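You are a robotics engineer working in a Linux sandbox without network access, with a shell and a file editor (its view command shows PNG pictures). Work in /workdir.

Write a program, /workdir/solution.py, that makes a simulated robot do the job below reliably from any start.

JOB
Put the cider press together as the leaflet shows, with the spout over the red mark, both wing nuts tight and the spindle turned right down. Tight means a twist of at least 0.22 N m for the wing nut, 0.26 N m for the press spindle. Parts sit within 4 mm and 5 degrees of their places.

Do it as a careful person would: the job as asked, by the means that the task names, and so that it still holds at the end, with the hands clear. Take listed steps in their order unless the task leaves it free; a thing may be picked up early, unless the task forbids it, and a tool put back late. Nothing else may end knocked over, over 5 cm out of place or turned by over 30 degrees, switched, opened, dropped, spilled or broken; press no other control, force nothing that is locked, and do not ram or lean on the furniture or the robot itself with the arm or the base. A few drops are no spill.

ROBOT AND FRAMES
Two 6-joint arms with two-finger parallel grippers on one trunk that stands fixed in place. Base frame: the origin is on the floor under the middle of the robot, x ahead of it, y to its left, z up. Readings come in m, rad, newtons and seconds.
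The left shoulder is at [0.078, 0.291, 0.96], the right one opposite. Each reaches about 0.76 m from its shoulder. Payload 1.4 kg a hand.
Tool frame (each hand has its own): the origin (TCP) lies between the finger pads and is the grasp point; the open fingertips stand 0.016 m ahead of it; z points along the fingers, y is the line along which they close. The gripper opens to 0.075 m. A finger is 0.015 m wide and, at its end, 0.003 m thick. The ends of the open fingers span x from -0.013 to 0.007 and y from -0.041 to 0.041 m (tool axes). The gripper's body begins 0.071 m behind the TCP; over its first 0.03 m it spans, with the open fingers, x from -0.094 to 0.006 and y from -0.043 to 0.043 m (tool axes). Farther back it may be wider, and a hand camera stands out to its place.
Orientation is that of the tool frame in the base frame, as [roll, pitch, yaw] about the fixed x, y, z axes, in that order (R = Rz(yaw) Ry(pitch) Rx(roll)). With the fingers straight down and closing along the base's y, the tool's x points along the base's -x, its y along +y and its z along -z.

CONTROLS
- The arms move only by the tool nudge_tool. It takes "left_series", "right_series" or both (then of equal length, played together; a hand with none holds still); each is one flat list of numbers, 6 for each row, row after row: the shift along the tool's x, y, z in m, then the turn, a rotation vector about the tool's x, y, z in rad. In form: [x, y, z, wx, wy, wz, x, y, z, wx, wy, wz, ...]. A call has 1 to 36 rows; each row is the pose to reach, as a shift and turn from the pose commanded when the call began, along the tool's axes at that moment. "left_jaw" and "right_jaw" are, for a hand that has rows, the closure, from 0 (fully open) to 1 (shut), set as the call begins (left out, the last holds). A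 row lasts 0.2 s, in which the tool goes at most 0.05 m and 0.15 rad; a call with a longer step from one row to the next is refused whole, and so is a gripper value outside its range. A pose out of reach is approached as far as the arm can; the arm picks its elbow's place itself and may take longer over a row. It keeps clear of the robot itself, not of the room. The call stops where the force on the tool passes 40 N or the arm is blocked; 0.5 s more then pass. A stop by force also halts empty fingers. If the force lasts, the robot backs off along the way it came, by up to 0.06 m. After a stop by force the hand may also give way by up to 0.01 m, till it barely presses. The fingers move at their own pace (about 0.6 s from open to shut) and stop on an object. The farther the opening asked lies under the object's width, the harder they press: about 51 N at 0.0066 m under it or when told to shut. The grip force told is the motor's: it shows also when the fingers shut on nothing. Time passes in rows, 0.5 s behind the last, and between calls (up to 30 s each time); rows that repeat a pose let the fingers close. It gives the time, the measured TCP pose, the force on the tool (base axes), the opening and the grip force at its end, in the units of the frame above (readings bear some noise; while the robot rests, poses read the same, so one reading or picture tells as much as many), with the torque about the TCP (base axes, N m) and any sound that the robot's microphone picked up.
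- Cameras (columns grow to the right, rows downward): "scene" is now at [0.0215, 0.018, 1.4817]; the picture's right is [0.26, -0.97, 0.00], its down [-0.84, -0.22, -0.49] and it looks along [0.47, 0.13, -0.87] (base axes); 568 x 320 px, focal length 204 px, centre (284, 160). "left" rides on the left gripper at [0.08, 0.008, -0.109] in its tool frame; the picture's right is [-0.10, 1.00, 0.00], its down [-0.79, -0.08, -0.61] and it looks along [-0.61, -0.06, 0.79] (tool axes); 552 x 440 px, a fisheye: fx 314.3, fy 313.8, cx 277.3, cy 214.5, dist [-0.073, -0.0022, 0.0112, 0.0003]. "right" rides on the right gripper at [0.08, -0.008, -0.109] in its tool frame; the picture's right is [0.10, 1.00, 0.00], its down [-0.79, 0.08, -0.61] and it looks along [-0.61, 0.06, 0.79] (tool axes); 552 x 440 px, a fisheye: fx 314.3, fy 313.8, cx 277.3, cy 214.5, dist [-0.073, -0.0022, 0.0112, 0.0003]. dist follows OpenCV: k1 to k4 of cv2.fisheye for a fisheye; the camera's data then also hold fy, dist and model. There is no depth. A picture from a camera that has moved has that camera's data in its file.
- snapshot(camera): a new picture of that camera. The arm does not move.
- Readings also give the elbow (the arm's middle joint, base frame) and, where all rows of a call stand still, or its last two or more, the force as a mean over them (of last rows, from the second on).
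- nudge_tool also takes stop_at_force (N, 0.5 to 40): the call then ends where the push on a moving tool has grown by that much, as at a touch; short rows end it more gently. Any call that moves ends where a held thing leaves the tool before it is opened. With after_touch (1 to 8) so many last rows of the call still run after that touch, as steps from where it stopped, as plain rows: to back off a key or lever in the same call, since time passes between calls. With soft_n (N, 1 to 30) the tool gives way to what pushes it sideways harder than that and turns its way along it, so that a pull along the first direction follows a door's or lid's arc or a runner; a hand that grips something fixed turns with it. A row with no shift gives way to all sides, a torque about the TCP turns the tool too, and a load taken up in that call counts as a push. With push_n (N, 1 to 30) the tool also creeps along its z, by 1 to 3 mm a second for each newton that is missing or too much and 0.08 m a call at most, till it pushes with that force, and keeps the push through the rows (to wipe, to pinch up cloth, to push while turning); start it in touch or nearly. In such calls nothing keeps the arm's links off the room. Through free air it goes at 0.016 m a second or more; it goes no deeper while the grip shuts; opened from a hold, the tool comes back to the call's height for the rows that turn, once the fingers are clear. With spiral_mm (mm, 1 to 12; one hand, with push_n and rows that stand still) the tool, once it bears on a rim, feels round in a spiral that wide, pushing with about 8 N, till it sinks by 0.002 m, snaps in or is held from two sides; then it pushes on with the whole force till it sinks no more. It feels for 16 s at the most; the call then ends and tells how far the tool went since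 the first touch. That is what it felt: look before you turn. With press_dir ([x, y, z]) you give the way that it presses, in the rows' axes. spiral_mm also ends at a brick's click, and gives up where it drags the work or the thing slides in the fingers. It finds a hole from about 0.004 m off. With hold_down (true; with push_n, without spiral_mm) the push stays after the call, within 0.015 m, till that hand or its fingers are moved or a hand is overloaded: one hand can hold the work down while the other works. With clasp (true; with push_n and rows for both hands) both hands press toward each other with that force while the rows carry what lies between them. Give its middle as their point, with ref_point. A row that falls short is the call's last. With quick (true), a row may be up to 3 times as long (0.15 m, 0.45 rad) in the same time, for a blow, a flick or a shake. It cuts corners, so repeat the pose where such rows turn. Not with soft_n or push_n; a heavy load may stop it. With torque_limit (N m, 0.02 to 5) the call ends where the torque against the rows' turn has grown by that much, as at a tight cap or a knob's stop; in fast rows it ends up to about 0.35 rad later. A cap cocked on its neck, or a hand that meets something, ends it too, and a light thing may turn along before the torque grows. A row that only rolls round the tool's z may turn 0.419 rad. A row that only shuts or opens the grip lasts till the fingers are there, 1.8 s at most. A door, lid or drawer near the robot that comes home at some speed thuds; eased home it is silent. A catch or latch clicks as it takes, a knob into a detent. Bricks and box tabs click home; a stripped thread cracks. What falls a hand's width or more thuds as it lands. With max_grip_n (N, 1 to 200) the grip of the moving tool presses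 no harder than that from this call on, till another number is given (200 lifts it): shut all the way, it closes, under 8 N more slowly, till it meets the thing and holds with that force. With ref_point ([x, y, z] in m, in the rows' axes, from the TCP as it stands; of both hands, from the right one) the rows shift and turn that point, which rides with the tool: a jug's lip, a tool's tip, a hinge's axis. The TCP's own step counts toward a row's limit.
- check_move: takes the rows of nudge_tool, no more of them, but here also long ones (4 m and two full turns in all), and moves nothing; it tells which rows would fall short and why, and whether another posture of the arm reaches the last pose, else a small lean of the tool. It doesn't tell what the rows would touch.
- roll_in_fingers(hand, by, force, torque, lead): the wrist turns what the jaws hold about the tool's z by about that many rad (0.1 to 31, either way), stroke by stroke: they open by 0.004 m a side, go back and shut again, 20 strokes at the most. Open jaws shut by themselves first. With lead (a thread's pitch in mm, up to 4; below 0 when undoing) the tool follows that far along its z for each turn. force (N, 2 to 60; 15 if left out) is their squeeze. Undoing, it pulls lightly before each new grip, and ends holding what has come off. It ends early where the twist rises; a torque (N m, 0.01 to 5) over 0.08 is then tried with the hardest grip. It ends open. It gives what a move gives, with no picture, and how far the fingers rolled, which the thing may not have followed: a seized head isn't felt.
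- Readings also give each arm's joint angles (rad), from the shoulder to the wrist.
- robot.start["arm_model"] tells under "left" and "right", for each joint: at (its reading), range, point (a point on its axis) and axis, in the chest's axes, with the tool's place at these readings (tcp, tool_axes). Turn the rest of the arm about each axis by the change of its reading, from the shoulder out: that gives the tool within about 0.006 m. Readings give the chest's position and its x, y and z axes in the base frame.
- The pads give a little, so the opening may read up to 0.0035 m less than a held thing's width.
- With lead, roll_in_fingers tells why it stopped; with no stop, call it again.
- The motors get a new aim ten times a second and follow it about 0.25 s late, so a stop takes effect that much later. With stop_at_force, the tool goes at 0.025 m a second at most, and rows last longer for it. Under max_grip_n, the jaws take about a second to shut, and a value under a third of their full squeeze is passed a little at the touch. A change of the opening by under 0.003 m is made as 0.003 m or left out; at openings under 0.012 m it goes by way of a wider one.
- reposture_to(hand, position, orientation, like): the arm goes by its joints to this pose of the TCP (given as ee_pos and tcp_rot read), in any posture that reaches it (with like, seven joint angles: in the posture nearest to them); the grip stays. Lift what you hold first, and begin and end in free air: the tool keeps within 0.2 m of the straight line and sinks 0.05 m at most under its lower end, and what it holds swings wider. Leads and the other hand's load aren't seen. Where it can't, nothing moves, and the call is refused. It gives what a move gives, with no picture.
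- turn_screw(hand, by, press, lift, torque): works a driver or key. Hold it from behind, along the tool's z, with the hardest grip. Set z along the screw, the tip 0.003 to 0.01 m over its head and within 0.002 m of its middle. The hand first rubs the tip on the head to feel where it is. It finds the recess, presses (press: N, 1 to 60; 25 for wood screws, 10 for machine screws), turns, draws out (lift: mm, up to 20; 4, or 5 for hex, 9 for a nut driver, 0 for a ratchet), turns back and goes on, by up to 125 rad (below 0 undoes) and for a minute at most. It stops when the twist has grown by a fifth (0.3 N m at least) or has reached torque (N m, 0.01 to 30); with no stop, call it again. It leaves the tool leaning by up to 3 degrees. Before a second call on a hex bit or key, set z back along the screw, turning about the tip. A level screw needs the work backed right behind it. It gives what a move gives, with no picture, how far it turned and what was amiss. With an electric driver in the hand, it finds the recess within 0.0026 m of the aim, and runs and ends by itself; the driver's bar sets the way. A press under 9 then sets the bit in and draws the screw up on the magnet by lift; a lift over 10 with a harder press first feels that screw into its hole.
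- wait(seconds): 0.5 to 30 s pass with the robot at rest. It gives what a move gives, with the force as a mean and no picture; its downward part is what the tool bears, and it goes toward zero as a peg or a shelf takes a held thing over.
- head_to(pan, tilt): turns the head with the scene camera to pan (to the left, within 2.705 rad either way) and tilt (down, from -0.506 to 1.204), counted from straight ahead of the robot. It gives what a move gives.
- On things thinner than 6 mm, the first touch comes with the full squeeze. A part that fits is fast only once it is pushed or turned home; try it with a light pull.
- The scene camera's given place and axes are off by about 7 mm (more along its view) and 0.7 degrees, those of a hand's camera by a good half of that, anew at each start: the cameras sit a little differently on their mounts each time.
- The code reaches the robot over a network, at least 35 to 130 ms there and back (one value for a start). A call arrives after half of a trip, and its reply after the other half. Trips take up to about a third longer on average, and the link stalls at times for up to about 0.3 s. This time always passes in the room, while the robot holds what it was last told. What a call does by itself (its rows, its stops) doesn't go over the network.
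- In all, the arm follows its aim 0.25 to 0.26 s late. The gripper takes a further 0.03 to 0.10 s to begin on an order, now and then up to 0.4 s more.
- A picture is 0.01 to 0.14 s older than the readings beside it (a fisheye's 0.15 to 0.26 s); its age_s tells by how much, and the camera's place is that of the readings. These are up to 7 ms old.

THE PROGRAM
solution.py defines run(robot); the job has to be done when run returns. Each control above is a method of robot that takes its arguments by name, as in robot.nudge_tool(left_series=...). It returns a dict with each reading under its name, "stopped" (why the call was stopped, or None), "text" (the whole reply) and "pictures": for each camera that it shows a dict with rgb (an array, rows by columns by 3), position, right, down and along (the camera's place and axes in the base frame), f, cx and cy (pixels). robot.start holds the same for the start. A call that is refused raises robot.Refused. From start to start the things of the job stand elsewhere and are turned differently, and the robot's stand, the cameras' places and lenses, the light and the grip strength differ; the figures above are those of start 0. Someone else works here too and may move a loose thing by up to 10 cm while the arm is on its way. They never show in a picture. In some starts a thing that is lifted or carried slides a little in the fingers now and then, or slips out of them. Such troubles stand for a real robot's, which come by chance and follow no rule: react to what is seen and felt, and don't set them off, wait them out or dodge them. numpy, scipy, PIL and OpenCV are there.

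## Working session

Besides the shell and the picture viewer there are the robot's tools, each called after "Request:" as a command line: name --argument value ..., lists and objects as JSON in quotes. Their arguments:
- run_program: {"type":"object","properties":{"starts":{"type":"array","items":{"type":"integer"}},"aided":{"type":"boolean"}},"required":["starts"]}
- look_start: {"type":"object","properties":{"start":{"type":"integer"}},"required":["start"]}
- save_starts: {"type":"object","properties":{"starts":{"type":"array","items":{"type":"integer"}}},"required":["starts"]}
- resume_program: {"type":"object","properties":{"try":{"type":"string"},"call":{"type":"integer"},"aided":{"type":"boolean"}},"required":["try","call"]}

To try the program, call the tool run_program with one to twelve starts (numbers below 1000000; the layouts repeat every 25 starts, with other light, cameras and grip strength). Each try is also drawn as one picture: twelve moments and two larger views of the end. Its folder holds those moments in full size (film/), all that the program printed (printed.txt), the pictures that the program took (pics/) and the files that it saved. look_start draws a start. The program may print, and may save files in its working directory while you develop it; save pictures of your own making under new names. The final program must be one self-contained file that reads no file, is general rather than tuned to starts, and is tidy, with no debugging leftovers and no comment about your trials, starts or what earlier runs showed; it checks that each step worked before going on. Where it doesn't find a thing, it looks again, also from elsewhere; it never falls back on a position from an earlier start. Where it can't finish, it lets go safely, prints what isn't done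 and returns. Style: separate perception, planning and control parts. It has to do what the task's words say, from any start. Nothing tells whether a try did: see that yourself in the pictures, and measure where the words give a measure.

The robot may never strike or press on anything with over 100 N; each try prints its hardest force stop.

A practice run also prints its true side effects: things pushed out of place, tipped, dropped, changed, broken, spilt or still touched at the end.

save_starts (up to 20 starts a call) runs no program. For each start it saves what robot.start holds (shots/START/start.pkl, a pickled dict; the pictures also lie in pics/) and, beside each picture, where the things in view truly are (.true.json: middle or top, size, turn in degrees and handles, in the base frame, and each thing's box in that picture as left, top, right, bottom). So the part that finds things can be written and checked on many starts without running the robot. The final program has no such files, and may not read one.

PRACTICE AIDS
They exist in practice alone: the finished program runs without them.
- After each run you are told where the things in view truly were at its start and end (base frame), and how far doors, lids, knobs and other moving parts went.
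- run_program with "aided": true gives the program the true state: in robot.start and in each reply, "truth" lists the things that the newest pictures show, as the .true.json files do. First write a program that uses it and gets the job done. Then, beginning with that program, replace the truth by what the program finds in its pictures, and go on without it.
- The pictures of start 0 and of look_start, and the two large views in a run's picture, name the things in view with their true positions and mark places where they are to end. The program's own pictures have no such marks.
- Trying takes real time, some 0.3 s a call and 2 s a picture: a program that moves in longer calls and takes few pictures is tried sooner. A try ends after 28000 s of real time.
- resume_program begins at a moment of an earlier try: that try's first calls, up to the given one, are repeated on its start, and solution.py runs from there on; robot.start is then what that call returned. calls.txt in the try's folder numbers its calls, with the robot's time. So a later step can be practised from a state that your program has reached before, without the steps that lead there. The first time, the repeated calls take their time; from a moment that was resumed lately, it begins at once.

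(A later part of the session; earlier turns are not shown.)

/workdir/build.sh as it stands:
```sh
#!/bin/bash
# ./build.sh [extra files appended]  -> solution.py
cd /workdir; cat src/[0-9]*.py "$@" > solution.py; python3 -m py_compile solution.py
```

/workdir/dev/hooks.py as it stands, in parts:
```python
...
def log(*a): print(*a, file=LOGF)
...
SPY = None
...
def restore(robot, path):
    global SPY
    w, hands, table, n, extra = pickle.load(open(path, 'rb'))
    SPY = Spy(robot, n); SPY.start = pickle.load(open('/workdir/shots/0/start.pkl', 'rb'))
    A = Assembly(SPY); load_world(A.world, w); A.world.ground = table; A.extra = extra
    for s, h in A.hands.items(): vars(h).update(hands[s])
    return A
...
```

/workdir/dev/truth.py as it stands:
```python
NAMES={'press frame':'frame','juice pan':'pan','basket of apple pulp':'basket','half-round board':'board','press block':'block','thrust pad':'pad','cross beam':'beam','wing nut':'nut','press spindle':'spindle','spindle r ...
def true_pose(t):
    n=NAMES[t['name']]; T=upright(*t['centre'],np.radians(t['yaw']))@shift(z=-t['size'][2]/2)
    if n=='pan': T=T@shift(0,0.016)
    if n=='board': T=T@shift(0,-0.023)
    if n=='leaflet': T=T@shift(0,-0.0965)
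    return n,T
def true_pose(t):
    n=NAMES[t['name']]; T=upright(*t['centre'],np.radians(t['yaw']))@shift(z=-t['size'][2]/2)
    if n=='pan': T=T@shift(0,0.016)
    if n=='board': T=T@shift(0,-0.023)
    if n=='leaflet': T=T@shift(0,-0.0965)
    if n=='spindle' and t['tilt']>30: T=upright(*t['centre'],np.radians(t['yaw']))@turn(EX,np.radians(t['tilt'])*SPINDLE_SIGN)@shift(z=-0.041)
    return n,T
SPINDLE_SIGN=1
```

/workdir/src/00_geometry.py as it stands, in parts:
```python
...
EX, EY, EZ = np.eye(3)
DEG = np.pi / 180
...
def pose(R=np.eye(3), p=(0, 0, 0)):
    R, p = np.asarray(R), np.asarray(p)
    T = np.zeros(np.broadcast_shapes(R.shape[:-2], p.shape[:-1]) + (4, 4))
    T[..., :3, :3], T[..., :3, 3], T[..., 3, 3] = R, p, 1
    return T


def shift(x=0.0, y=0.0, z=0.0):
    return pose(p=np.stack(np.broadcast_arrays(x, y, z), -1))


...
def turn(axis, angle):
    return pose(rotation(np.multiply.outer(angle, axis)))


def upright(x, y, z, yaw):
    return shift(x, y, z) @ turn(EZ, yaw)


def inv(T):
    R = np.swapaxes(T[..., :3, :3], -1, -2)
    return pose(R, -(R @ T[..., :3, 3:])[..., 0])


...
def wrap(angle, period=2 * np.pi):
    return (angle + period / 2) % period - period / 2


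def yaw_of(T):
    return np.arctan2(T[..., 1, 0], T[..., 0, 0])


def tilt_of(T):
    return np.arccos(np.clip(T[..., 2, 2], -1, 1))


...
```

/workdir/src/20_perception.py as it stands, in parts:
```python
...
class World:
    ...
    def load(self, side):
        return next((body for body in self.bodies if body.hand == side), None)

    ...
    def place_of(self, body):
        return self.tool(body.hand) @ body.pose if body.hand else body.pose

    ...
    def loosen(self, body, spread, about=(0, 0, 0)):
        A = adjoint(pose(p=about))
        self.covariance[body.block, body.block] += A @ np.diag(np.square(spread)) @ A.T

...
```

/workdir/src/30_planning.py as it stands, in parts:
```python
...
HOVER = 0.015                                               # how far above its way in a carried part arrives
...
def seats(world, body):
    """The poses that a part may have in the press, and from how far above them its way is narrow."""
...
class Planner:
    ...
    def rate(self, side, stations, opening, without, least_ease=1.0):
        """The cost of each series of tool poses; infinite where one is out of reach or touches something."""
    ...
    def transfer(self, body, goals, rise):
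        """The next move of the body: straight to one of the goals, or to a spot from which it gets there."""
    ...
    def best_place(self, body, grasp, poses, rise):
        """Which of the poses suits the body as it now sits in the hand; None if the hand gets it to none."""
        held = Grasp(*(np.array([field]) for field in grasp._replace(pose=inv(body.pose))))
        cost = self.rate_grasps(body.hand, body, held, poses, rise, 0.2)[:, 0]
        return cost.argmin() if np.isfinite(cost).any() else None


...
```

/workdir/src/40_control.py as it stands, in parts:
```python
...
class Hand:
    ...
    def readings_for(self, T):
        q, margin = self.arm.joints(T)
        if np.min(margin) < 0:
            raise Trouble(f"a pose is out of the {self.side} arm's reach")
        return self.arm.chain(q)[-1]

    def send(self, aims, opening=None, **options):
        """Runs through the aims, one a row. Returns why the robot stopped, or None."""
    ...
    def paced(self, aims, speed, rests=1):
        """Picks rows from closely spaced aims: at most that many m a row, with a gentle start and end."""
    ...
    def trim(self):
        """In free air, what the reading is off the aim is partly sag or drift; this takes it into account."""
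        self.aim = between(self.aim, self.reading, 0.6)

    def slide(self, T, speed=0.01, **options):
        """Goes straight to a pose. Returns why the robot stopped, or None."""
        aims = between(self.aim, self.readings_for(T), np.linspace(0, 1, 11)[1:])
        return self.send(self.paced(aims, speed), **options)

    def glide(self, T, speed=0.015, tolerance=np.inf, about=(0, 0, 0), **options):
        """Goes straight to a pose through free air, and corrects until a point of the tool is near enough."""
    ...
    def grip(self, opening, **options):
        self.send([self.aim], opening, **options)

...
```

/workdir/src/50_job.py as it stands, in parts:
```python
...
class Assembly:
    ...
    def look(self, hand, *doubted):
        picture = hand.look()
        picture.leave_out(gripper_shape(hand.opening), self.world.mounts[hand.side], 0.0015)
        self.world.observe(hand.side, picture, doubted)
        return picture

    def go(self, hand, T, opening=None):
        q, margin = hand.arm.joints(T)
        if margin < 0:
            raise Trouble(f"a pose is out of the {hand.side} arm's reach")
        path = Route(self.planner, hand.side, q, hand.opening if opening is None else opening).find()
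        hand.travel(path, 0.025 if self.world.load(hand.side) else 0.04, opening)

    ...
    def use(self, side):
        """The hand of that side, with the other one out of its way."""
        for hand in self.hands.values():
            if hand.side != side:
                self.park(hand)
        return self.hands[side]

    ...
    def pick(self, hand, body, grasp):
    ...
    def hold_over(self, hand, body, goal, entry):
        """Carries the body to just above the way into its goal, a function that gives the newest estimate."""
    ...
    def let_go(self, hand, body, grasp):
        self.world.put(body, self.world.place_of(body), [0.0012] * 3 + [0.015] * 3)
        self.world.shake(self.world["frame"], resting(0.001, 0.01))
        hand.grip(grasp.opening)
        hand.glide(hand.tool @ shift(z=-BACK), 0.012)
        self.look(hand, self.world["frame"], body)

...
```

```bash
cd /workdir && for f in dev/lib.py dev/hooks.py dev/seed.py dev/ex5.py dev/ex7.py dev/o.py dev/fake.py dev/p3.py par.sh; do echo "#### $f"; cat $f; done; ls runs; cat runs/013*/printed.txt | head -40; cat runs/013*/log.txt | tail -50
```

```text
#### dev/lib.py
"""dev helpers: loads the production sources into this namespace"""
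import glob,pickle,json,time,sys,os
for _f in sorted(glob.glob('/workdir/src/[0-9]*.py')): exec(compile(open(_f).read(),_f,'exec'))
exec(open('/workdir/dev/truth.py').read())
np.set_printoptions(precision=3,suppress=True,linewidth=170)
def overlay(pic,items,scale=2,crop=None):
    im=np.clip(255*(pic.rgb[:,:,::-1]/255.)**0.75,0,255).astype(np.uint8)
    im=cv2.resize(im,None,fx=scale,fy=scale,interpolation=cv2.INTER_CUBIC)
    for i,(shape,M) in enumerate(items):
        o=Outline(pic,shape,M,items[:i]+items[i+1:])
        if not len(o): continue
        px,n,off,w=o.match(M,1.5)
        for p,ww in zip((px+0.5)*scale-0.5,w):
            u,v=int(round(p[0])),int(round(p[1]))
            im[max(v-1,0):v+1,max(u-1,0):u+1]=(0,255,0) if ww>0.3 else (255,0,255)
    if crop is not None: im=im[int(crop[1]*scale):int(crop[3]*scale),int(crop[0]*scale):int(crop[2]*scale)]
    return im
def sheet(ims,cols,name='a.png'):
    h=max(i.shape[0] for i in ims); w=max(i.shape[1] for i in ims)
    out=np.zeros((h*((len(ims)+cols-1)//cols),w*cols,3),np.uint8)
    for k,i in enumerate(ims): out[k//cols*h:k//cols*h+i.shape[0],k%cols*w:k%cols*w+i.shape[1]]=i
    cv2.imwrite('/workdir/view/'+name,out)
def read_tool(d,side): return pose(Rotation.from_euler('xyz',d[side+'_tcp_rot']).as_matrix(),d[side+'_ee_pos'])
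def start_data(s): return pickle.load(open(f'/workdir/shots/{s%25}/start.pkl','rb'))
def start_truth(s):
    T={}
    for f in glob.glob(f'/workdir/shots/{s%25}/pics/*.true.json'):
        for t in json.load(open(f))['things']: T[t['name'],tuple(t['centre'])]=t
    return list(T.values())
def layout_world(f):
    W=World()
    for t in pickle.load(open(f,'rb')):
        n,T=true_pose(t); b=[b for b in W.all(n) if b.pose is None][0]; W.put(b,T,resting(0.001,0.01))
    for s,a in W.arms.items():
        T=shift(0.22,0.5*a.sign,1.06)@turn(EZ,0.9*a.sign)@turn(EY,np.pi-0.2); W.arm_moved(s,a.ideal_joints(T)[0],OPEN)
    return W
def load_world(W, d):
    for s, a in W.arms.items(): a.faults = d['faults'][s]
    W.mounts, W.joints, W.openings, W.head_fault, W.covariance = d['mounts'], d['joints'], d['openings'], d['head'], d['cov']
    for b, v in zip(W.bodies, d['bodies']): vars(b).update(v)
    return W
def state(run,n):
    return load_world(World(),pickle.load(open(f'/workdir/runs/{run}/state/{n:03d}.pkl' if isinstance(n,int) else f'/workdir/runs/{run}/state/{n}.pkl','rb'))[0])
def run_picture(run,n):
    """the picture of the snapshot with my call number n"""
    calls=sorted(int(os.path.basename(f)[:3]) for f in glob.glob(f'/workdir/runs/{run}/ov/*.jpg'))
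    files=sorted(f for f in glob.glob(f'/workdir/runs/{run}/pics/*.json') if not os.path.basename(f).startswith('000') and 'true' not in f)
    f=files[len(files)-len(calls)+calls.index(n)]
    d=json.load(open(f)); d['rgb']=cv2.imread(f[:-5]+'.png')[:,:,::-1]
    return Picture(d)
def top_view(W,title='',s=650):
    im=np.full((int(0.85*s),int(1.15*s),3),255,np.uint8)
    def px(X): return np.stack([(0.65-X[...,1])*s,(0.9-X[...,0])*s],-1)
    for b in W.known():
        for p in px(apply(W.place_of(b),b.shape.samples[:,0])): cv2.circle(im,(int(p[0]),int(p[1])),0,(0,0,200) if b.kind=='spindle' else (0,0,0))
    for a in W.arms.values():
        c=px(a.base).astype(int); cv2.circle(im,tuple(c),4,(200,0,0),-1)
        for r in (0.4,0.6): cv2.circle(im,tuple(c),int(r*s),(220,200,200),1)
    cv2.line(im,(0,int(0.74*s)),(2000,int(0.74*s)),(0,150,0)); cv2.putText(im,title,(5,20),0,0.7,(0,0,255),2)
    return im
def truth_files(): return {int(f.split('start')[1].split('/')[0])%25:f for f in sorted(glob.glob('/workdir/runs/*/truth.pkl'))}
#### dev/hooks.py


# ---- dev hooks: logging, overlays, state dumps
import pickle, os, time, traceback
np.set_printoptions(precision=1, suppress=True, linewidth=200)
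exec(open('/workdir/dev/truth.py').read())
LOGF = open('log.txt', 'w', buffering=1)
def log(*a): print(*a, file=LOGF)
def overlay(pic, items, scale=2):
    im = np.clip(255 * (pic.rgb[:, :, ::-1] / 255.) ** 0.75, 0, 255).astype(np.uint8)
    im = cv2.resize(im, None, fx=scale, fy=scale, interpolation=cv2.INTER_CUBIC)
    for i, (shape, M) in enumerate(items):
        o = Outline(pic, shape, M, items[:i] + items[i + 1:])
        if not len(o): continue
        px, n, off, w = o.match(M, 1.5)
        for p, ww in zip((px + 0.5) * scale - 0.5, w):
            u, v = int(round(p[0])), int(round(p[1]))
            im[max(v - 1, 0):v + 1, max(u - 1, 0):u + 1] = (0, 255, 0) if ww > 0.3 else (255, 0, 255)
    return im
class Spy:
    def __init__(s, robot, n=0): s.r = robot; s.start = robot.start; s.Refused = robot.Refused; s.n = n; s.truth = None; s.t = 0; s.verbose = False
    def __getattr__(s, name):
        def call(**k):
            r = getattr(s.r, name)(**k); s.n += 1; s.t = r.get('time', s.t)
            if name == 'snapshot': s.truth = r.get('truth'); s.last = r
            side = 'left' if 'left_series' in k or k.get('hand') == 'left' else 'right'
            if name in ('nudge_tool', 'roll_in_fingers'):
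                rows = np.array(k.get(side + '_series', [0] * 6)).reshape(-1, 6)
                o = {a.replace(side + '_', ''): (round(b, 2) if isinstance(b, float) else b) for a, b in k.items() if 'series' not in a and a != 'press_dir'}
                extra = [l for l in r['text'].split('\n') if not l.startswith(('left', 'right', 'time', 'chest', 'head'))]
                log(f"#{s.n} {s.t:.0f}s {side[0]} n{len(rows)}", rows[-1, :3] * 1e3, rows[-1, 3:] / DEG, o or '', 'F', np.array(r[side + '_force']).round().astype(int), 'M', r[side + '_moment'], 'w', round(r[side + '_gripper_width'] * 1e3, 1), r['stopped'] or '', extra or '')
            if s.verbose and name != 'snapshot': log('   TEXT', r['text'][:0], {k: v for k, v in r.items() if not k.startswith(('left_', 'right_', 'chest', 'head', 'time', 'text', 'pictures', 'truth')) and v})
            return r
        return call
os.makedirs('ov', exist_ok=True); os.makedirs('state', exist_ok=True)
SPY = None
def dump_world(W): return dict(faults={s: a.faults for s, a in W.arms.items()}, mounts=W.mounts, joints=W.joints, openings=W.openings, head=W.head_fault, cov=W.covariance.astype(np.float64), bodies=[{k: v for k, v in vars(b).items() if k != 'shape'} for b in W.bodies])
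def load_world(W, d):
    for s, a in W.arms.items(): a.faults = d['faults'][s]
    W.mounts, W.joints, W.openings, W.head_fault, W.covariance = d['mounts'], d['joints'], d['openings'], d['head'], d['cov']
    for b, v in zip(W.bodies, d['bodies']): vars(b).update(v)
_observe = World.observe
def observe(W, name, picture, only=()):
    before = {b: W.place_of(b) for b in W.known()}; t = time.process_time()
    pickle.dump((dump_world(W), name, [W.bodies.index(b) for b in only or []]), open(f'state/{SPY.n:03d}.pkl', 'wb'))
    _observe(W, name, picture, only)
    log(f'  see#{SPY.n}', ' '.join(f"{b.kind[:3]}{'*' * bool(b.hand)}{b.support:.2f}" + (f"({gap(before[b], W.place_of(b))[0] * 1e3:.1f}mm,{gap(before[b], W.place_of(b))[1] / DEG:.1f})" if b.hand or gap(before[b], W.place_of(b))[0] > 0.001 else '') for b in W.known() if b.support is not None), f'{time.process_time() - t:.1f}s')
    cv2.imwrite(f'ov/{SPY.n:03d}.jpg', overlay(picture, [(b.shape, M) for b, (M, _) in W.expected(name, picture).items()])[:700], [cv2.IMWRITE_JPEG_QUALITY, 88])
World.observe = observe
def truth_report(W, kinds):
    tr = SPY.truth or []
    for t in tr:
        if NAMES.get(t['name']) in kinds and t['tilt'] < 30:
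            n, T = true_pose(t); b = min(W.all(n), key=lambda b: gap(W.place_of(b), T)[0]); F = [true_pose(u)[1] for u in tr if u['name'] == 'press frame'] or [W['frame'].pose]
            log('  TRUE', n, 'in frame', (inv(F[0]) @ T)[:3, 3] * 1e3, round(yaw_of(inv(F[0]) @ T) / DEG), 'tilt', t['tilt'], 'est', (inv(W['frame'].pose) @ W.place_of(b))[:3, 3] * 1e3, round(yaw_of(inv(W['frame'].pose) @ W.place_of(b)) / DEG))
def save(A, tag):
    pickle.dump((dump_world(A.world), {s: {k: v for k, v in vars(h).items() if k in ('aim', 'reading', 'nominal_mount', 'opening', 'force', 'moment')} for s, h in A.hands.items()}, A.world.ground, SPY.n, getattr(A, 'extra', None)), open(f'state/{tag}.pkl', 'wb'))
    log('== saved', tag, 'call', SPY.n)
def restore(robot, path):
    global SPY
    w, hands, table, n, extra = pickle.load(open(path, 'rb'))
    SPY = Spy(robot, n); SPY.start = pickle.load(open('/workdir/shots/0/start.pkl', 'rb'))
    A = Assembly(SPY); load_world(A.world, w); A.world.ground = table; A.extra = extra
    for s, h in A.hands.items(): vars(h).update(hands[s])
    return A
def begin(robot):
    global SPY
    SPY = Spy(robot)
    return Assembly(SPY)
#### dev/seed.py

def joint_way(h, *tools):
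    c = [h.joints] + [h.arm.joints(T)[0] for T in tools]
    h.travel(np.vstack([np.linspace(a, b, 30)[1:] for a, b in zip(c, c[1:])]))
def seed(A):
    W = A.world; robot = A.robot; shots = []; T = {}
    for s, h in A.hands.items():
        p = h.tool[:3, 3]
        joint_way(h, h.arm.overhead(p[0], p[1], max(p[2], 1.03)), h.arm.overhead(0.22, 0.5 * h.arm.sign, 1.06))
    for s, spots in (('right', [(0.26, -0.28), (0.5, -0.26), (0.55, -0.06), (0.41, -0.04), (0.26, -0.04)]), ('left', [(0.35, 0.45), (0.55, 0.3), (0.42, 0.15), (0.27, 0.15)])):
        h = A.hands[s]; mine = []
        for x, y in spots:
            joint_way(h, h.arm.overhead(x, y, 1.02, 0)); mine.append((s, h.look(), h.joints))
            for t in SPY.truth:
                if t['name'] in NAMES: T[t['name'], tuple(np.round(t['centre'], 2))] = t
        W.mounts[s] = find_mount(s, h.nominal_mount, [m[1] for m in mine[:3]]); shots += mine
        if s == 'right': joint_way(h, h.arm.overhead(0.22, 0.5 * h.arm.sign, 1.06))
    for t in T.values():
        n, P = true_pose(t); b = [b for b in W.all(n) if b.pose is None]
        if b: W.put(b[0], P, resting(0.0007, 0.01))
    pickle.dump(list(T.values()), open('truth.pkl', 'wb')); W.table()
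    now = dict(W.joints)
    for s, p, q in shots:
        W.arm_moved(s, q, OPEN); p.leave_out(gripper_shape(OPEN), W.mounts[s], 0.0015); W.observe(s, p)
    for s, q in now.items(): W.arm_moved(s, q, OPEN)

#### dev/ex5.py

def run(robot):
    A = begin(robot); W = A.world
    try:
        seed(A); save(A, 'survey')
        for i, b in enumerate([W['pan'], W['basket']] + W.all('board') + [W['block'], W['pad'], W['beam']]):
            log('== fit', b.kind); A.fit(b); truth_report(W, [b.kind]); save(A, f'{i}{b.kind}')
    except Exception:
        log(traceback.format_exc()); print(traceback.format_exc()[-300:])
#### dev/ex7.py

def rel(A, b):
    T = inv(A.world['frame'].pose) @ A.world.place_of(b); return (T[:3, 3] * 1e3).round(1), round(yaw_of(T) / DEG), round(tilt_of(T) / DEG, 1)
def true_of(kind):
    return [{k: v for k, v in t.items() if k not in ('size', 'box', 'name')} for t in SPY.truth or [] if NAMES.get(t['name']) == kind and t['centre'][2] > 0.9]
def twist_rows(hand, axis, angle, pitch, speed=0.1):
    a = np.linspace(0, angle, int(abs(angle) / speed) + 2)[1:]
    return list(hand.readings_for(axis @ shift(z=-pitch * a / 2 / np.pi) @ turn(EZ, -a) @ inv(axis) @ hand.tool))
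def run(robot):
    A = restore(robot, '/workdir/runs/012_start8/state/6beam.pkl'); W = A.world; P = A.planner; SPY.verbose = False
    try:
        b = W['nut']; goals, entry = seats(W, b); goals = goals[24:] if goals[24, 1, 3] < goals[0, 1, 3] else goals[:24]
        move = P.transfer(b, goals, HOVER); log(move.side, move.final, move.grasp.width, move.goal[:3, 3]); hand = A.use(move.side)
        A.pick(hand, b, move.grasp)
        held = Grasp(*(np.array([f]) for f in move.grasp._replace(pose=inv(b.pose))))
        runs = [P.strokes(hand.side, b, held, g, 0.5)[0][0] for g in goals]; log(np.array(runs) / DEG); i = int(np.argmax(runs))
        rod = inv(W['frame'].pose) @ goals[i]
        goal = lambda: W['frame'].pose @ rod
        A.hold_over(hand, b, goal, 0); log('over', rel(A, b)); save(A, 'over')
        for z in (0.001, -0.002, -0.005):
            hand.slide(shift(z=z) @ goal() @ inv(b.pose), 0.003); log('down', z, rel(A, b))
        A.look(hand); log('seen', rel(A, b), true_of('nut'))
        SPY.verbose = True
        hand.press(3); log('pressed', rel(A, b)); A.look(hand); log('seen', rel(A, b), true_of('nut'))
        axis = upright(*W.place_of(b)[:3, 3], 0)
        hand.send(twist_rows(hand, axis, runs[i] - 0.1, 0.002), push_n=3, press_dir=(-EZ @ hand.tool[:3, :3]).tolist()); log('turned', rel(A, b))
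        A.look(hand, b); log('seen', rel(A, b), true_of('nut'))
        A.let_go(hand, b, move.grasp); log('let go', rel(A, b), true_of('nut')); b.fitted = True; save(A, 'started')
        hand = A.use('left')
        g = grasps_of('nut'); g = select(g, tilt_of(g.pose) > 3.13); r, c = P.strokes('left', b, g, b.pose); log(r / DEG); g = select(g, np.argmax(r - 0.1 * c)); log(g.width)
        A.go(hand, b.pose @ g.pose @ shift(z=-BACK), 0.05); A.look(hand, b); log('seen', rel(A, b), true_of('nut'))
        hand.glide(b.pose @ g.pose, 0.008, 0.001); A.look(hand); save(A, 'ready')
        for k in range(3):
            r = SPY.roll_in_fingers(hand='left', by=2 * np.pi, lead=2, torque=0.3); log(r['text'][-500:]); hand._read(r); hand.aim = hand.reading
            W.loosen(b, [0.0003, 0.0003, 0.002, 0.01, 0.01, 1]); A.look(hand); log('seen', rel(A, b), true_of('nut'))
    except Exception:
        log(traceback.format_exc()); print(traceback.format_exc()[-300:])
#### dev/o.py
"""o.py SCALE COLS run:n[,n..][@x0,y0,x1,y1] ..."""
import sys,cv2,glob,numpy as np
sc=float(sys.argv[1]); cols=int(sys.argv[2]); ims=[]
for a in sys.argv[3:]:
    run,rest=a.split(':'); ns,_,crop=rest.partition('@'); r,s=run.split('_')
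    for n in ns.split(','):
        im=cv2.imread(f'/workdir/runs/{int(r):03d}_start{s}/ov/{int(n):03d}.jpg')
        if crop: x0,y0,x1,y1=map(int,crop.split(',')); im=im[y0:y1,x0:x1]
        im=cv2.resize(im,None,fx=sc,fy=sc,interpolation=cv2.INTER_AREA if sc<1 else cv2.INTER_CUBIC)
        cv2.putText(im,n,(5,20),0,0.7,(0,255,255),2); ims.append(im)
h=max(i.shape[0] for i in ims); w=max(i.shape[1] for i in ims)
out=np.zeros((h*((len(ims)+cols-1)//cols),w*cols,3),np.uint8)
for k,i in enumerate(ims): out[k//cols*h:k//cols*h+i.shape[0],k%cols*w:k%cols*w+i.shape[1]]=i
cv2.imwrite('/workdir/view/a.png',out)
#### dev/fake.py
"""kinematic stand-in: perfect perception, no physics"""
exec(open('/workdir/dev/lib.py').read())
class Fake:
    Refused=RuntimeError
    def __init__(s):
        s.start=start_data(0); s.T={k:read_tool(s.start,k) for k in ('left','right')}; s.w={'left':OPEN,'right':OPEN}; s.t=0; s.n=0; s.looks=0; s.width=0
    def reply(s):
        r=dict(stopped=None,time=s.t,text='')
        for k,T in s.T.items(): r.update({k+'_ee_pos':T[:3,3],k+'_tcp_rot':Rotation.from_matrix(T[:3,:3]).as_euler('xyz'),k+'_force':[0,0,0],k+'_moment':[0,0,0],k+'_gripper_width':s.w[k]})
        return r
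    def nudge_tool(s,**k):
        side='left' if 'left_series' in k else 'right'; rows=np.array(k[side+'_series']).reshape(-1,6); assert len(rows)<=36
        P=s.T[side]@from_twist(np.vstack([np.zeros(6),rows])); d,a=gap(P[:-1],P[1:]); assert d.max()<0.05 and a.max()<0.15,(d.max(),a.max())
        m=Kinematics(side).ideal_joints(P)[1].min(); assert m>-0.001,m
        s.T[side]=P[-1]; s.t+=0.2*len(rows)+0.6; s.n+=1
        if side+'_jaw' in k: s.w[side]=max(OPEN*(1-k[side+'_jaw']),s.width if k[side+'_jaw']==1 else 0)
        return s.reply()
def fake_assembly(f):
    r=Fake(); A=Assembly(r); W=A.world
    for t in pickle.load(open(f,'rb')):
        n,T=true_pose(t); b=[b for b in W.all(n) if b.pose is None][0]; W.put(b,T,resting(0.001,0.01))
    W.table()
    for side,h in A.hands.items():
        r.T[side]=h.arm.overhead(0.22,0.5*h.arm.sign,1.06); h._read(r.reply()); h.aim=h.reading; W.mounts[side]=h.nominal_mount
    def look(hand,*d):
        r.looks+=1
        for b in W.known(): b.support=0.8
    A.look=look
    pick=A.pick
    def p(hand,body,grasp,*a,**k): r.width=grasp.width; A.log.append(hand.side[0]+f'{180-tilt_of(body.pose@grasp.pose)/DEG:.0f}'); return pick(hand,body,grasp,*a,**k)
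    A.pick=p; A.log=[]
    return A
#### dev/p3.py
exec(open('/workdir/dev/fake.py').read())
import traceback
F=truth_files()
for k in [int(a) for a in sys.argv[2:]] or sorted(F)[int(sys.argv[1])::2]:
    A=fake_assembly(F[k]); W=A.world; t=time.time(); out=[]
    for b in [W['pan'],W['basket']]+W.all('board')+[W['block'],W['pad'],W['beam']]+W.all('nut')+[W['spindle']]:
        A.log.clear(); t1=time.time()
        try: A.fit(b)
        except Exception as e:
            A.log.append('X:'+(str(e)[:14] if isinstance(e,Trouble) else repr(e)[:30])); W.put(b,seats(W,b)[0][0],resting(0.001,0.01)); b.fitted=True
            for h in A.hands.values(): A.robot.T[h.side]=h.arm.overhead(0.22,0.5*h.arm.sign,1.06); h._read(A.robot.reply()); h.aim=h.reading
        out.append(b.kind[:3]+' '+''.join(A.log)+(f'({time.time()-t1:.0f}s)' if time.time()-t1>5 else ''))
    print(k,'|'.join(out),f'{time.time()-t:.0f}s sim {A.robot.t:.0f}s looks {A.robot.looks}',flush=True)
#### par.sh
#!/bin/bash
# runs a dev script twice (arg 0 and 1) in parallel
export OMP_NUM_THREADS=1 OPENBLAS_NUM_THREADS=1; cd /workdir
timeout 570 python3 $1 0 "${@:2}" > /tmp/a0 2>&1 & timeout 570 python3 $1 1 "${@:2}" > /tmp/a1 2>&1; wait; cat /tmp/a0 /tmp/a1
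002_start1
004_start1
005_start1
006_start1
007_start0
007_start2
007_start4
008_start26
008_start28
008_start30
008_start31
008_start32
008_start33
008_start38
008_start39
008_start41
008_start44
008_start45
008_start49
009_start0
009_start26
010_start0
011_start0
011_start10
011_start11
011_start9
012_start0
012_start12
012_start15
012_start8
013_start8
@ shift(z=-BACK), 0.05); A.look(hand, b); log('seen', rel(A, b), true_of('nut'))
    ~~~~^^^^^^^^^^^^^^^^^^^^^^^^^^^^^^^^^^^^^^^^^^^^^^
  File "solution.py", line 1267, in go
    raise Trouble(f"a pose is out of the {hand.side} arm's reach")
<run_path>.Trouble: a pose is out of the left arm's reach

[ 0.  0.  0.  0.  0.  0.  0.  0.  0.  0.  0.  0.  0.  0.  0.  0.  0.  0.  0.  0. 10. 30. 40. 60.]
#203 410s r n28 [ 245.4  159.5 -301.1] [ -52.1    4.8 -126.9]  F [6 8 2] M [-0.01, -0.01, -0.06] w 38.9  
  see#204 fra0.59 lea0.79 pan0.57 bas0.50 bea0.74 res0.86 boa0.66 boa0.60 blo0.69 spi0.60 nut*0.65(1.0mm,1.2) 1.4s
#205 414s r n4 [ 3.1 -1.   8.5] [ 0.1 -0.3  1. ]  F [4 7 2] M [-0.07, 0.03, 0.03] w 38.9  
#206 415s r n2 [-0.9  0.1 -0.5] [ 0.2 -0.2  0.2]  F [6 8 2] M [-0.01, 0.05, 0.03] w 38.9  
#207 416s r n2 [-0.5 -0.5 -0.8] [ 0.1 -0.1  0.1]  F [-4 -5 -3] M [0.04, -0.02, 0.05] w 38.9  
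  see#208 fra0.59 lea0.65 pan0.61 bas0.47 bea0.76 res0.88 boa0.70 boa0.61 blo0.72 spi0.57 nut*0.61(0.4mm,0.5) 0.9s
#209 418s r n2 [1.5 0.  0.7] [0.2 0.4 0.5]  F [-7 -9 -4] M [0.07, -0.03, 0.06] w 38.9  
#210 419s r n2 [0.5 0.2 0.7] [-0.   0.2  0.1]  F [-6 -7 -4] M [0.05, -0.02, 0.06] w 38.9  
#211 420s r n2 [0.8 0.3 0.5] [-0.   0.2  0.1]  F [-3 -4 -4] M [0.07, -0.02, 0.06] w 38.9  
  see#212 fra0.52 lea0.36 pan0.60 bas0.44 bea0.66 res0.87 boa0.37 blo0.44 spi0.58 nut*0.55(0.5mm,0.5) 0.8s
over (array([101.8,   0. , 209.4]), 83, np.float64(0.3))
== saved over call 212
#213 423s r n3 [ 0.5 -0.1  1.2] [-0.1 -0.2 -0.3]  F [-7 -8 -4] M [0.09, -0.05, 0.06] w 38.9  
down 0.001 (array([101.7,  -0.7, 209.8]), 83, np.float64(0.3))
#214 424s r n3 [ 1.1 -0.1  2.8] [ 0. -0.  0.]  F [5 7 7] M [-0.17, 0.11, -0.05] w 38.9  
down -0.002 (array([102.7,  -0.2, 208.3]), 83, np.float64(0.3))
#215 425s r n3 [ 1.1 -0.1  2.8] [ 0. -0.  0.]  F [ 3  4 10] M [-0.22, 0.08, -0.01] w 38.9  
down -0.005 (array([102.8,  -0.1, 207.8]), 83, np.float64(0.1))
  see#216 fra0.60 lea0.72 pan0.60 bas0.47 bea0.72 res0.86 boa0.56 blo0.65 spi0.56 nut*0.56(0.8mm,0.3) 0.1s
seen (array([102.2,   0.2, 208.1]), 83, np.float64(0.3)) [{'centre': [0.358, 0.101, 0.957], 'yaw': -18.0, 'tilt': 1, 'foot_top_z': [0.947, 0.968]}]
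#217 427s r n3 [0. 0. 0.] [0. 0. 0.] {'push_n': 3} F [4 4 8] M [-0.2, 0.06, -0.03] w 38.9  
   TEXT  {"right joints allow a turn about the tool's z of": [2.443, -1.745]}
pressed (array([102.2,   0.2, 208.6]), 83, np.float64(0.2))
  see#218 fra0.58 lea0.54 pan0.61 bas0.47 bea0.75 res0.87 boa0.58 blo0.74 spi0.58 nut*0.57(0.0mm,0.2) 0.2s
seen (array([101.9,   0.3, 208.3]), 83, np.float64(0.3)) [{'centre': [0.358, 0.101, 0.957], 'yaw': -18.0, 'tilt': 1, 'foot_top_z': [0.947, 0.968]}]
#219 430s r n10 [-2.2  1.7  2.3] [19.9 -1.3 50.7] {'push_n': 3} F [ 3  5 10] M [-0.29, 0.14, 0.15] w 38.9  
   TEXT  {"right joints allow a turn about the tool's z of": [1.396, -2.793]}
turned (array([101.7,   0.1, 208.1]), 29, np.float64(0.3))
  see#220 fra0.53 lea0.81 pan0.61 bas0.49 bea0.80 res0.85 boa0.27 boa0.46 blo0.58 spi0.50 pad0.29 nut*0.55(0.3mm,0.2) nut0.49 0.9s
seen (array([102. ,   0.3, 207.9]), 29, np.float64(0.3)) [{'centre': [0.358, 0.101, 0.957], 'yaw': -72.0, 'tilt': 0, 'foot_top_z': [0.947, 0.967]}]
#221 432s r n1 [0. 0. 0.] [0. 0. 0.] {'jaw': 0.25} F [2 2 2] M [0.0, 0.03, 0.03] w 55.9  
   TEXT  {"right joints allow a turn about the tool's z of": [1.396, -2.793]}
#222 434s r n5 [  1.8   1.5 -35.4] [0.6 0.8 0. ]  F [-4 -7 -4] M [0.07, -0.02, 0.06] w 55.9  
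   TEXT  {"right joints allow a turn about the tool's z of": [1.396, -0.349]}
  see#223 fra0.57 lea0.72 pan0.54 bas0.49 bea0.80 res0.84 boa0.36 boa0.49 blo0.60 spi0.52 pad0.41(1.1mm,0.2) nut0.72 nut0.51 1.2s
let go (array([102. ,   0.7, 207.8]), 28, np.float64(0.6)) [{'centre': [0.358, 0.101, 0.957], 'yaw': -72.0, 'tilt': 0, 'foot_top_z': [0.947, 0.967]}]
== saved started call 223
#224 441s r n21 [ 226.3 -548.1 -185.1] [21.7  4.2 66. ] {'jaw': 0.0} F [ 2 -3  2] M [-0.02, 0.0, 0.03] w 74.7  
   TEXT  {"right joints allow a turn about the tool's z of": [2.094, -2.094]}
[0. 0. 0. 0. 0. 0. 0. 0. 0. 0. 0. 0. 0. 0. 0. 0. 0. 0. 0. 0. 0. 0. 0. 0. 0. 0. 0. 0. 0. 0. 0. 0.]
0.018
Traceback (most recent call last):
  File "solution.py", line 1447, in run
    A.go(hand, b.pose @ g.pose @ shift(z=-BACK), 0.05); A.look(hand, b); log('seen', rel(A, b), true_of('nut'))
    ~~~~^^^^^^^^^^^^^^^^^^^^^^^^^^^^^^^^^^^^^^^^^^^^^^
  File "solution.py", line 1267, in go
    raise Trouble(f"a pose is out of the {hand.side} arm's reach")
<run_path>.Trouble: a pose is out of the left arm's reach
```

```bash
cd /workdir && cat > dev/ex8.py <<'EOF'

def rel(A, b):
    T = inv(A.world['frame'].pose) @ A.world.place_of(b); return (T[:3, 3] * 1e3).round(1), round(yaw_of(T) / DEG), round(tilt_of(T) / DEG, 1)
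def true_of(kind):
    return [(t['centre'], t['yaw'], t['tilt']) for t in SPY.truth or [] if NAMES.get(t['name']) == kind and (t['centre'][2] > 0.9 or kind == 'frame')]
def hold(phi, lean, z, depth=0.012):
    return turn(EZ, phi) @ shift(z=z) @ turn(EY, np.pi + lean) @ shift(0.0005, 0, -depth)
def swing(P, body, zs, opening):
    axis = upright(*body.pose[:3, 3], 0); phis = np.arange(72) * 5 * DEG; best = []
    for side in ('left', 'right'):
        for lean in np.arange(-45, 46, 5) * DEG:
            ok = np.isfinite(P.rate(side, np.stack([axis @ hold(phis, lean, z) for z in zs], 1), opening, [body]))
            run = np.array([np.argmin(np.r_[np.roll(ok, -i), False]) for i in range(72)])
            best.append((run.max() - abs(lean), side, lean, phis[run.argmax()], phis[run.argmax()] + (run.max() - 1) * 5 * DEG))
    log([(b[1][0], round(b[2] / DEG), round((b[4] - b[3]) / DEG)) for b in best if b[0] > 3])
    return max(best)[1:]
def follow(hand, poses, speed, **k):
    return hand.send(hand.paced(hand.readings_for(poses), speed), **k)
def run(robot):
    A = restore(robot, '/workdir/runs/012_start8/state/6beam.pkl'); W = A.world; P = A.planner
    try:
        b = W['nut']; goals, entry = seats(W, b); goals = goals[24:] if goals[24, 1, 3] < goals[0, 1, 3] else goals[:24]
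        move = P.transfer(b, goals, HOVER); hand = A.use(move.side)
        A.pick(hand, b, move.grasp)
        i = P.best_place(b, move.grasp, goals, HOVER); rod = inv(W['frame'].pose) @ goals[i]
        goal = lambda: W['frame'].pose @ rod
        A.hold_over(hand, b, goal, 0)
        hand.slide(shift(z=-0.003) @ goal() @ inv(b.pose), 0.003)
        A.let_go(hand, b, move.grasp); log('let go', rel(A, b), true_of('nut')); b.fitted = True
        side, lean, lo, hi = swing(P, b, (0.015, 0.003), 0.056); log(side, lean / DEG, lo / DEG, hi / DEG)
        hand = A.use(side); phi = None; total = 0; limit = 0.15; stops = 0
        for k in range(34):
            def axis(): return upright(*b.pose[:3, 3], 0)
            yaw = yaw_of(b.pose)
            options = [(hi - (hi - yaw - a) % np.pi, z, w) for a, z, w in [(np.pi / 2, 0.015, 0.04)] + [(a, 0.0085, 0.018) for a in np.arange(-2, 3) * 0.2]]
            start, z, width = max(options)
            if phi is None:
                A.go(hand, axis() @ hold(start, lean, z + 0.012), 0.056); A.look(hand, b)
            else:
                follow(hand, axis() @ hold(np.linspace(phi, start, 20), lean, z + 0.001), 0.04); hand.trim()
                W.loosen(b, [0.0002, 0.0002, 0.0007, 0.003, 0.003, 0.1]); A.look(hand, W['frame'])
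                log('stroke', k, 'total', round(total / DEG), rel(A, b), true_of('nut'), true_of('frame'))
                start += wrap(yaw_of(b.pose) - yaw)
            hand.glide(axis() @ hold(start, lean, z), 0.008, 0.0012)
            hand.grip(0, max_grip_n=40)
            t0 = hand.tool; a = np.linspace(0, start - lo, 20)[1:]
            stopped = follow(hand, axis() @ shift(z=-0.002 * a / 2 / np.pi - 0.001 * (total < 6)) @ turn(EZ, -a) @ inv(axis()) @ t0, 0.02 if not stops else 0.005, torque_limit=limit)
            done = -wrap(yaw_of(hand.tool @ inv(t0))); total += done; phi = start - done
            log('  turned', round(done / DEG, 1), 'of', round((start - lo) / DEG), 'limit', limit)
            b.pose = b.pose @ turn(EZ, -done)
            if stopped: stops += 1; limit += 0.1
            hand.grip(0.056)
            if stops > 6: break
        A.look(hand, W['frame']); log('end', rel(A, b), true_of('nut'), true_of('frame'))
    except Exception:
        log(traceback.format_exc()); print(traceback.format_exc()[-300:])
EOF
sed -i "s/, r\['stopped'\] or '', extra or '')/, (r['stopped'] or '')[:60], r.get('sound') or '', extra or '')/" dev/hooks.py
./build.sh dev/hooks.py dev/ex8.py; python3 - <<'EOF'
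import pickle
d=pickle.load(open('/workdir/shots/0/start.pkl','rb')); print(d.keys())
EOF
```

```text
dict_keys(['stopped', 'text', 'time', 'left_ee_pos', 'left_tcp_rot', 'left_force', 'left_moment', 'left_gripper_width', 'left_grasp_force', 'left_joint angles', 'left_elbow', 'right_ee_pos', 'right_tcp_rot', 'right_force', 'right_moment', 'right_gripper_width', 'right_grasp_force', 'right_joint angles', 'right_elbow', 'chest position', 'chest axes', 'head pan, tilt', 'pictures', 'arm_model'])
```

Request:
resume_program --try "012_start8" --call 193 --aided true

```text
start 8: the program ran to its end; ended at 449 s after 26 calls; force stops 0; side effects: none; picture: runs/014_start8/film.png
truly, at the start (base frame, m): press frame middle [0.374, 0.202, 0.844], turned -99.0 degrees; juice pan middle [0.322, 0.472, 0.752], turned 105.0 degrees; basket of apple pulp middle [0.548, 0.482, 0.785], turned 59.0 degrees; half-round board middle [0.262, -0.13, 0.756], turned -50.0 degrees; half-round board middle [0.559, -0.231, 0.756], turned -105.0 degrees; press block middle [0.391, -0.094, 0.751], turned 112.0 degrees; thrust pad middle [0.479, -0.129, 0.751], turned 23.0 degrees; cross beam middle [0.433, 0.023, 0.749], turned -2.0 degrees; wing nut middle [0.357, -0.27, 0.75], turned -152.0 degrees; wing nut middle [0.488, -0.2, 0.75], turned -121.0 degrees; press spindle middle [0.608, 0.009, 0.751], turned -113.0 degrees; spindle rest middle [0.558, 0.115, 0.757], turned -90.0 degrees
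truly, at the end (base frame, m): press frame middle [0.374, 0.201, 0.844], turned -99.0 degrees; juice pan middle [0.358, 0.203, 0.778], turned -99.0 degrees; basket of apple pulp middle [0.374, 0.202, 0.815], turned -27.0 degrees; half-round board middle [0.398, 0.198, 0.858], turned -99.0 degrees; half-round board middle [0.35, 0.205, 0.858], turned 80.0 degrees; press block middle [0.374, 0.202, 0.885], turned -98.0 degrees; thrust pad middle [0.371, 0.202, 0.904], turned 65.0 degrees; cross beam middle [0.373, 0.202, 0.931], turned -99.0 degrees; wing nut middle [0.358, 0.101, 0.957], turned 122.0 degrees; wing nut middle [0.488, -0.2, 0.75], turned -121.0 degrees; press spindle middle [0.608, 0.009, 0.751], turned -113.0 degrees; spindle rest middle [0.558, 0.115, 0.757], turned -90.0 degrees; leaflet middle [0.764, -0.028, 0.873], turned -89.0 degrees
  return hand.send(hand.paced(hand.readings_for(poses), speed), **k)
                                ~~~~~~~~~~~~~~~~~^^^^^^^
  File "solution.py", line 1174, in readings_for
    raise Trouble(f"a pose is out of the {self.side} arm's reach")
<run_path>.Trouble: a pose is out of the left arm's reach
```

```bash
cd /workdir && tail -32 runs/014_start8/log.txt | cut -c1-220 | grep -v "^  File\|^    "
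```

```text
#203 409s r n23 [ 243.   162.3 -302.7] [-43.1   2.9 -98.2]  F [-6 -7 -4] M [0.03, -0.03, -0.07] w 38.9   
  see#204 fra0.57 lea0.71 pan0.64 bas0.52 bea0.83 res0.84 boa0.56 boa0.68 blo0.59 spi0.48 pad0.48 nut*0.61(1.7mm,1.9) 1.6s
#205 412s r n4 [ 5.4 -1.1 11.1] [-0.   2.1 -0.9]  F [-6 -7 -4] M [0.0, -0.04, -0.02] w 38.9   
  see#206 fra0.58 lea0.76 pan0.62 bas0.53 bea0.76 res0.87 boa0.63 boa0.64 blo0.61 spi0.49 pad0.51 nut*0.54(0.1mm,0.1) 0.9s
#207 415s r n5 [ 2.8 -0.5  6.8] [ 0.   0.  -0.1]  F [4 6 9] M [-0.23, 0.04, -0.03] w 38.9   
#208 416s r n1 [0. 0. 0.] [0. 0. 0.] {'jaw': 0.25} F [-6 -6 -2] M [0.01, -0.03, -0.07] w 55.9   
#209 418s r n6 [  0.    1.8 -39.2] [-0.   0.2 -0.2]  F [-2 -4 -3] M [0.02, -0.04, 0.03] w 55.9   
  see#210 fra0.60(2.2mm,0.1) lea0.62 pan0.57(2.2mm,0.1) bas0.49(2.2mm,0.1) bea0.75(2.4mm,0.1) res0.48 boa0.60(2.3mm,0.1) boa0.66(2.3mm,0.1) blo0.60(2.3mm,0.1) spi0.34 pad0.39(2.4mm,0.1) nut0.74(1.8mm,0.3) 1.2s
let go (array([101.8,   0.3, 207.8]), 54, np.float64(0.5)) [([0.358, 0.101, 0.957], -45.0, 0)]
[('l', -45, 165), ('l', -40, 165), ('l', -35, 170), ('l', -30, 175), ('l', -25, 180), ('l', -20, 185), ('l', -15, 200), ('l', -10, 220), ('l', -5, 235), ('l', 0, 95), ('l', 5, 50), ('l', 10, 45), ('l', 15, 45), ('l', 20,
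left -5.0 210.0 445.0
#211 425s r n21 [ 432.  -345.8 -262. ] [30.7  4.1 92.5] {'jaw': 0.0} F [ 2 -3  2] M [-0.03, 0.03, -0.02] w 74.7   
#212 430s l n15 [ 237.9 -336.5   29.7] [-2.6  9.7  6. ] {'jaw': 0.25} F [-8  3 -3] M [0.02, -0.08, -0.03] w 55.9   
  see#213 fra0.51 lea0.80 pan0.49 bas0.43 bea0.13 res0.75 boa0.44 blo0.44 spi0.47 nut0.59(1.0mm,0.1) nut0.56 0.5s
#214 432s l n4 [ 1.7 -2.5 11.5] [ 0.1  0.2 -0.4]  F [ 4 -1  1] M [0.03, 0.02, -0.02] w 55.9   
#215 433s l n2 [ 0.7 -0.7 -0.2] [ 0.1  0.1 -0.1]  F [ 2 -1  0] M [0.06, 0.01, 0.0] w 55.9   
#216 434s l n1 [0. 0. 0.] [0. 0. 0.] {'max_grip_n': 40, 'jaw': 1.0} F [ 3 -2  1] M [-0.02, -0.02, 0.01] w 38.9   
#217 446s l n36 [-0.1  3.5  4.4] [ 13.3   1.2 160.2] {'torque_limit': 0.15} F [-6  3  1] M [-0.01, -0.09, 0.12] w 38.9   
#218 448s l n9 [ 1.1 -0.1  0.8] [ 2.9  0.2 33.8] {'torque_limit': 0.15} F [ 3 -2  2] M [-0.19, 0.06, 0.09] w 38.9   
  turned -166.1 of 195 limit 0.15
#219 449s l n1 [0. 0. 0.] [0. 0. 0.] {'jaw': 0.25} F [ 3 -3  2] M [0.03, 0.06, 0.04] w 55.9   
Traceback (most recent call last):
<run_path>.Trouble: a pose is out of the left arm's reach
```

```bash
cd /workdir && sed -i 's/done = -wrap(yaw_of(hand.tool @ inv(t0)));/done = 2.5 + wrap(-yaw_of(hand.tool @ inv(t0)) - 2.5);/; s/0.02 if not stops else 0.005/0.03 if not stops else 0.005/; s/for k in range(34)/for k in range(20)/' dev/ex8.py && ./build.sh dev/hooks.py dev/ex8.py
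```

```text
(no output)
```

Request:
resume_program --try "012_start8" --call 193 --aided true

```text
start 8: the program ran to its end; ended at 726 s after 132 calls; force stops 0; side effects: none; picture: runs/015_start8/film.png
truly, at the start (base frame, m): press frame middle [0.374, 0.202, 0.844], turned -99.0 degrees; juice pan middle [0.322, 0.472, 0.752], turned 105.0 degrees; basket of apple pulp middle [0.548, 0.482, 0.785], turned 59.0 degrees; half-round board middle [0.262, -0.13, 0.756], turned -50.0 degrees; half-round board middle [0.559, -0.231, 0.756], turned -105.0 degrees; press block middle [0.391, -0.094, 0.751], turned 112.0 degrees; thrust pad middle [0.479, -0.129, 0.751], turned 23.0 degrees; cross beam middle [0.433, 0.023, 0.749], turned -2.0 degrees; wing nut middle [0.357, -0.27, 0.75], turned -152.0 degrees; wing nut middle [0.488, -0.2, 0.75], turned -121.0 degrees; press spindle middle [0.608, 0.009, 0.751], turned -113.0 degrees; spindle rest middle [0.558, 0.115, 0.757], turned -90.0 degrees
truly, at the end (base frame, m): press frame middle [0.374, 0.202, 0.844], turned -99.0 degrees; juice pan middle [0.358, 0.203, 0.778], turned -99.0 degrees; basket of apple pulp middle [0.374, 0.202, 0.815], turned -27.0 degrees; half-round board middle [0.399, 0.199, 0.858], turned -99.0 degrees; half-round board middle [0.35, 0.205, 0.858], turned 80.0 degrees; press block middle [0.374, 0.202, 0.885], turned -97.0 degrees; thrust pad middle [0.372, 0.202, 0.904], turned 67.0 degrees; cross beam middle [0.373, 0.202, 0.931], turned -99.0 degrees; wing nut middle [0.358, 0.101, 0.95], turned -16.0 degrees; wing nut middle [0.488, -0.2, 0.75], turned -121.0 degrees; press spindle middle [0.608, 0.009, 0.751], turned -113.0 degrees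; spindle rest middle [0.558, 0.115, 0.757], turned -90.0 degrees; leaflet middle [0.764, -0.028, 0.873], turned -89.0 degrees
```

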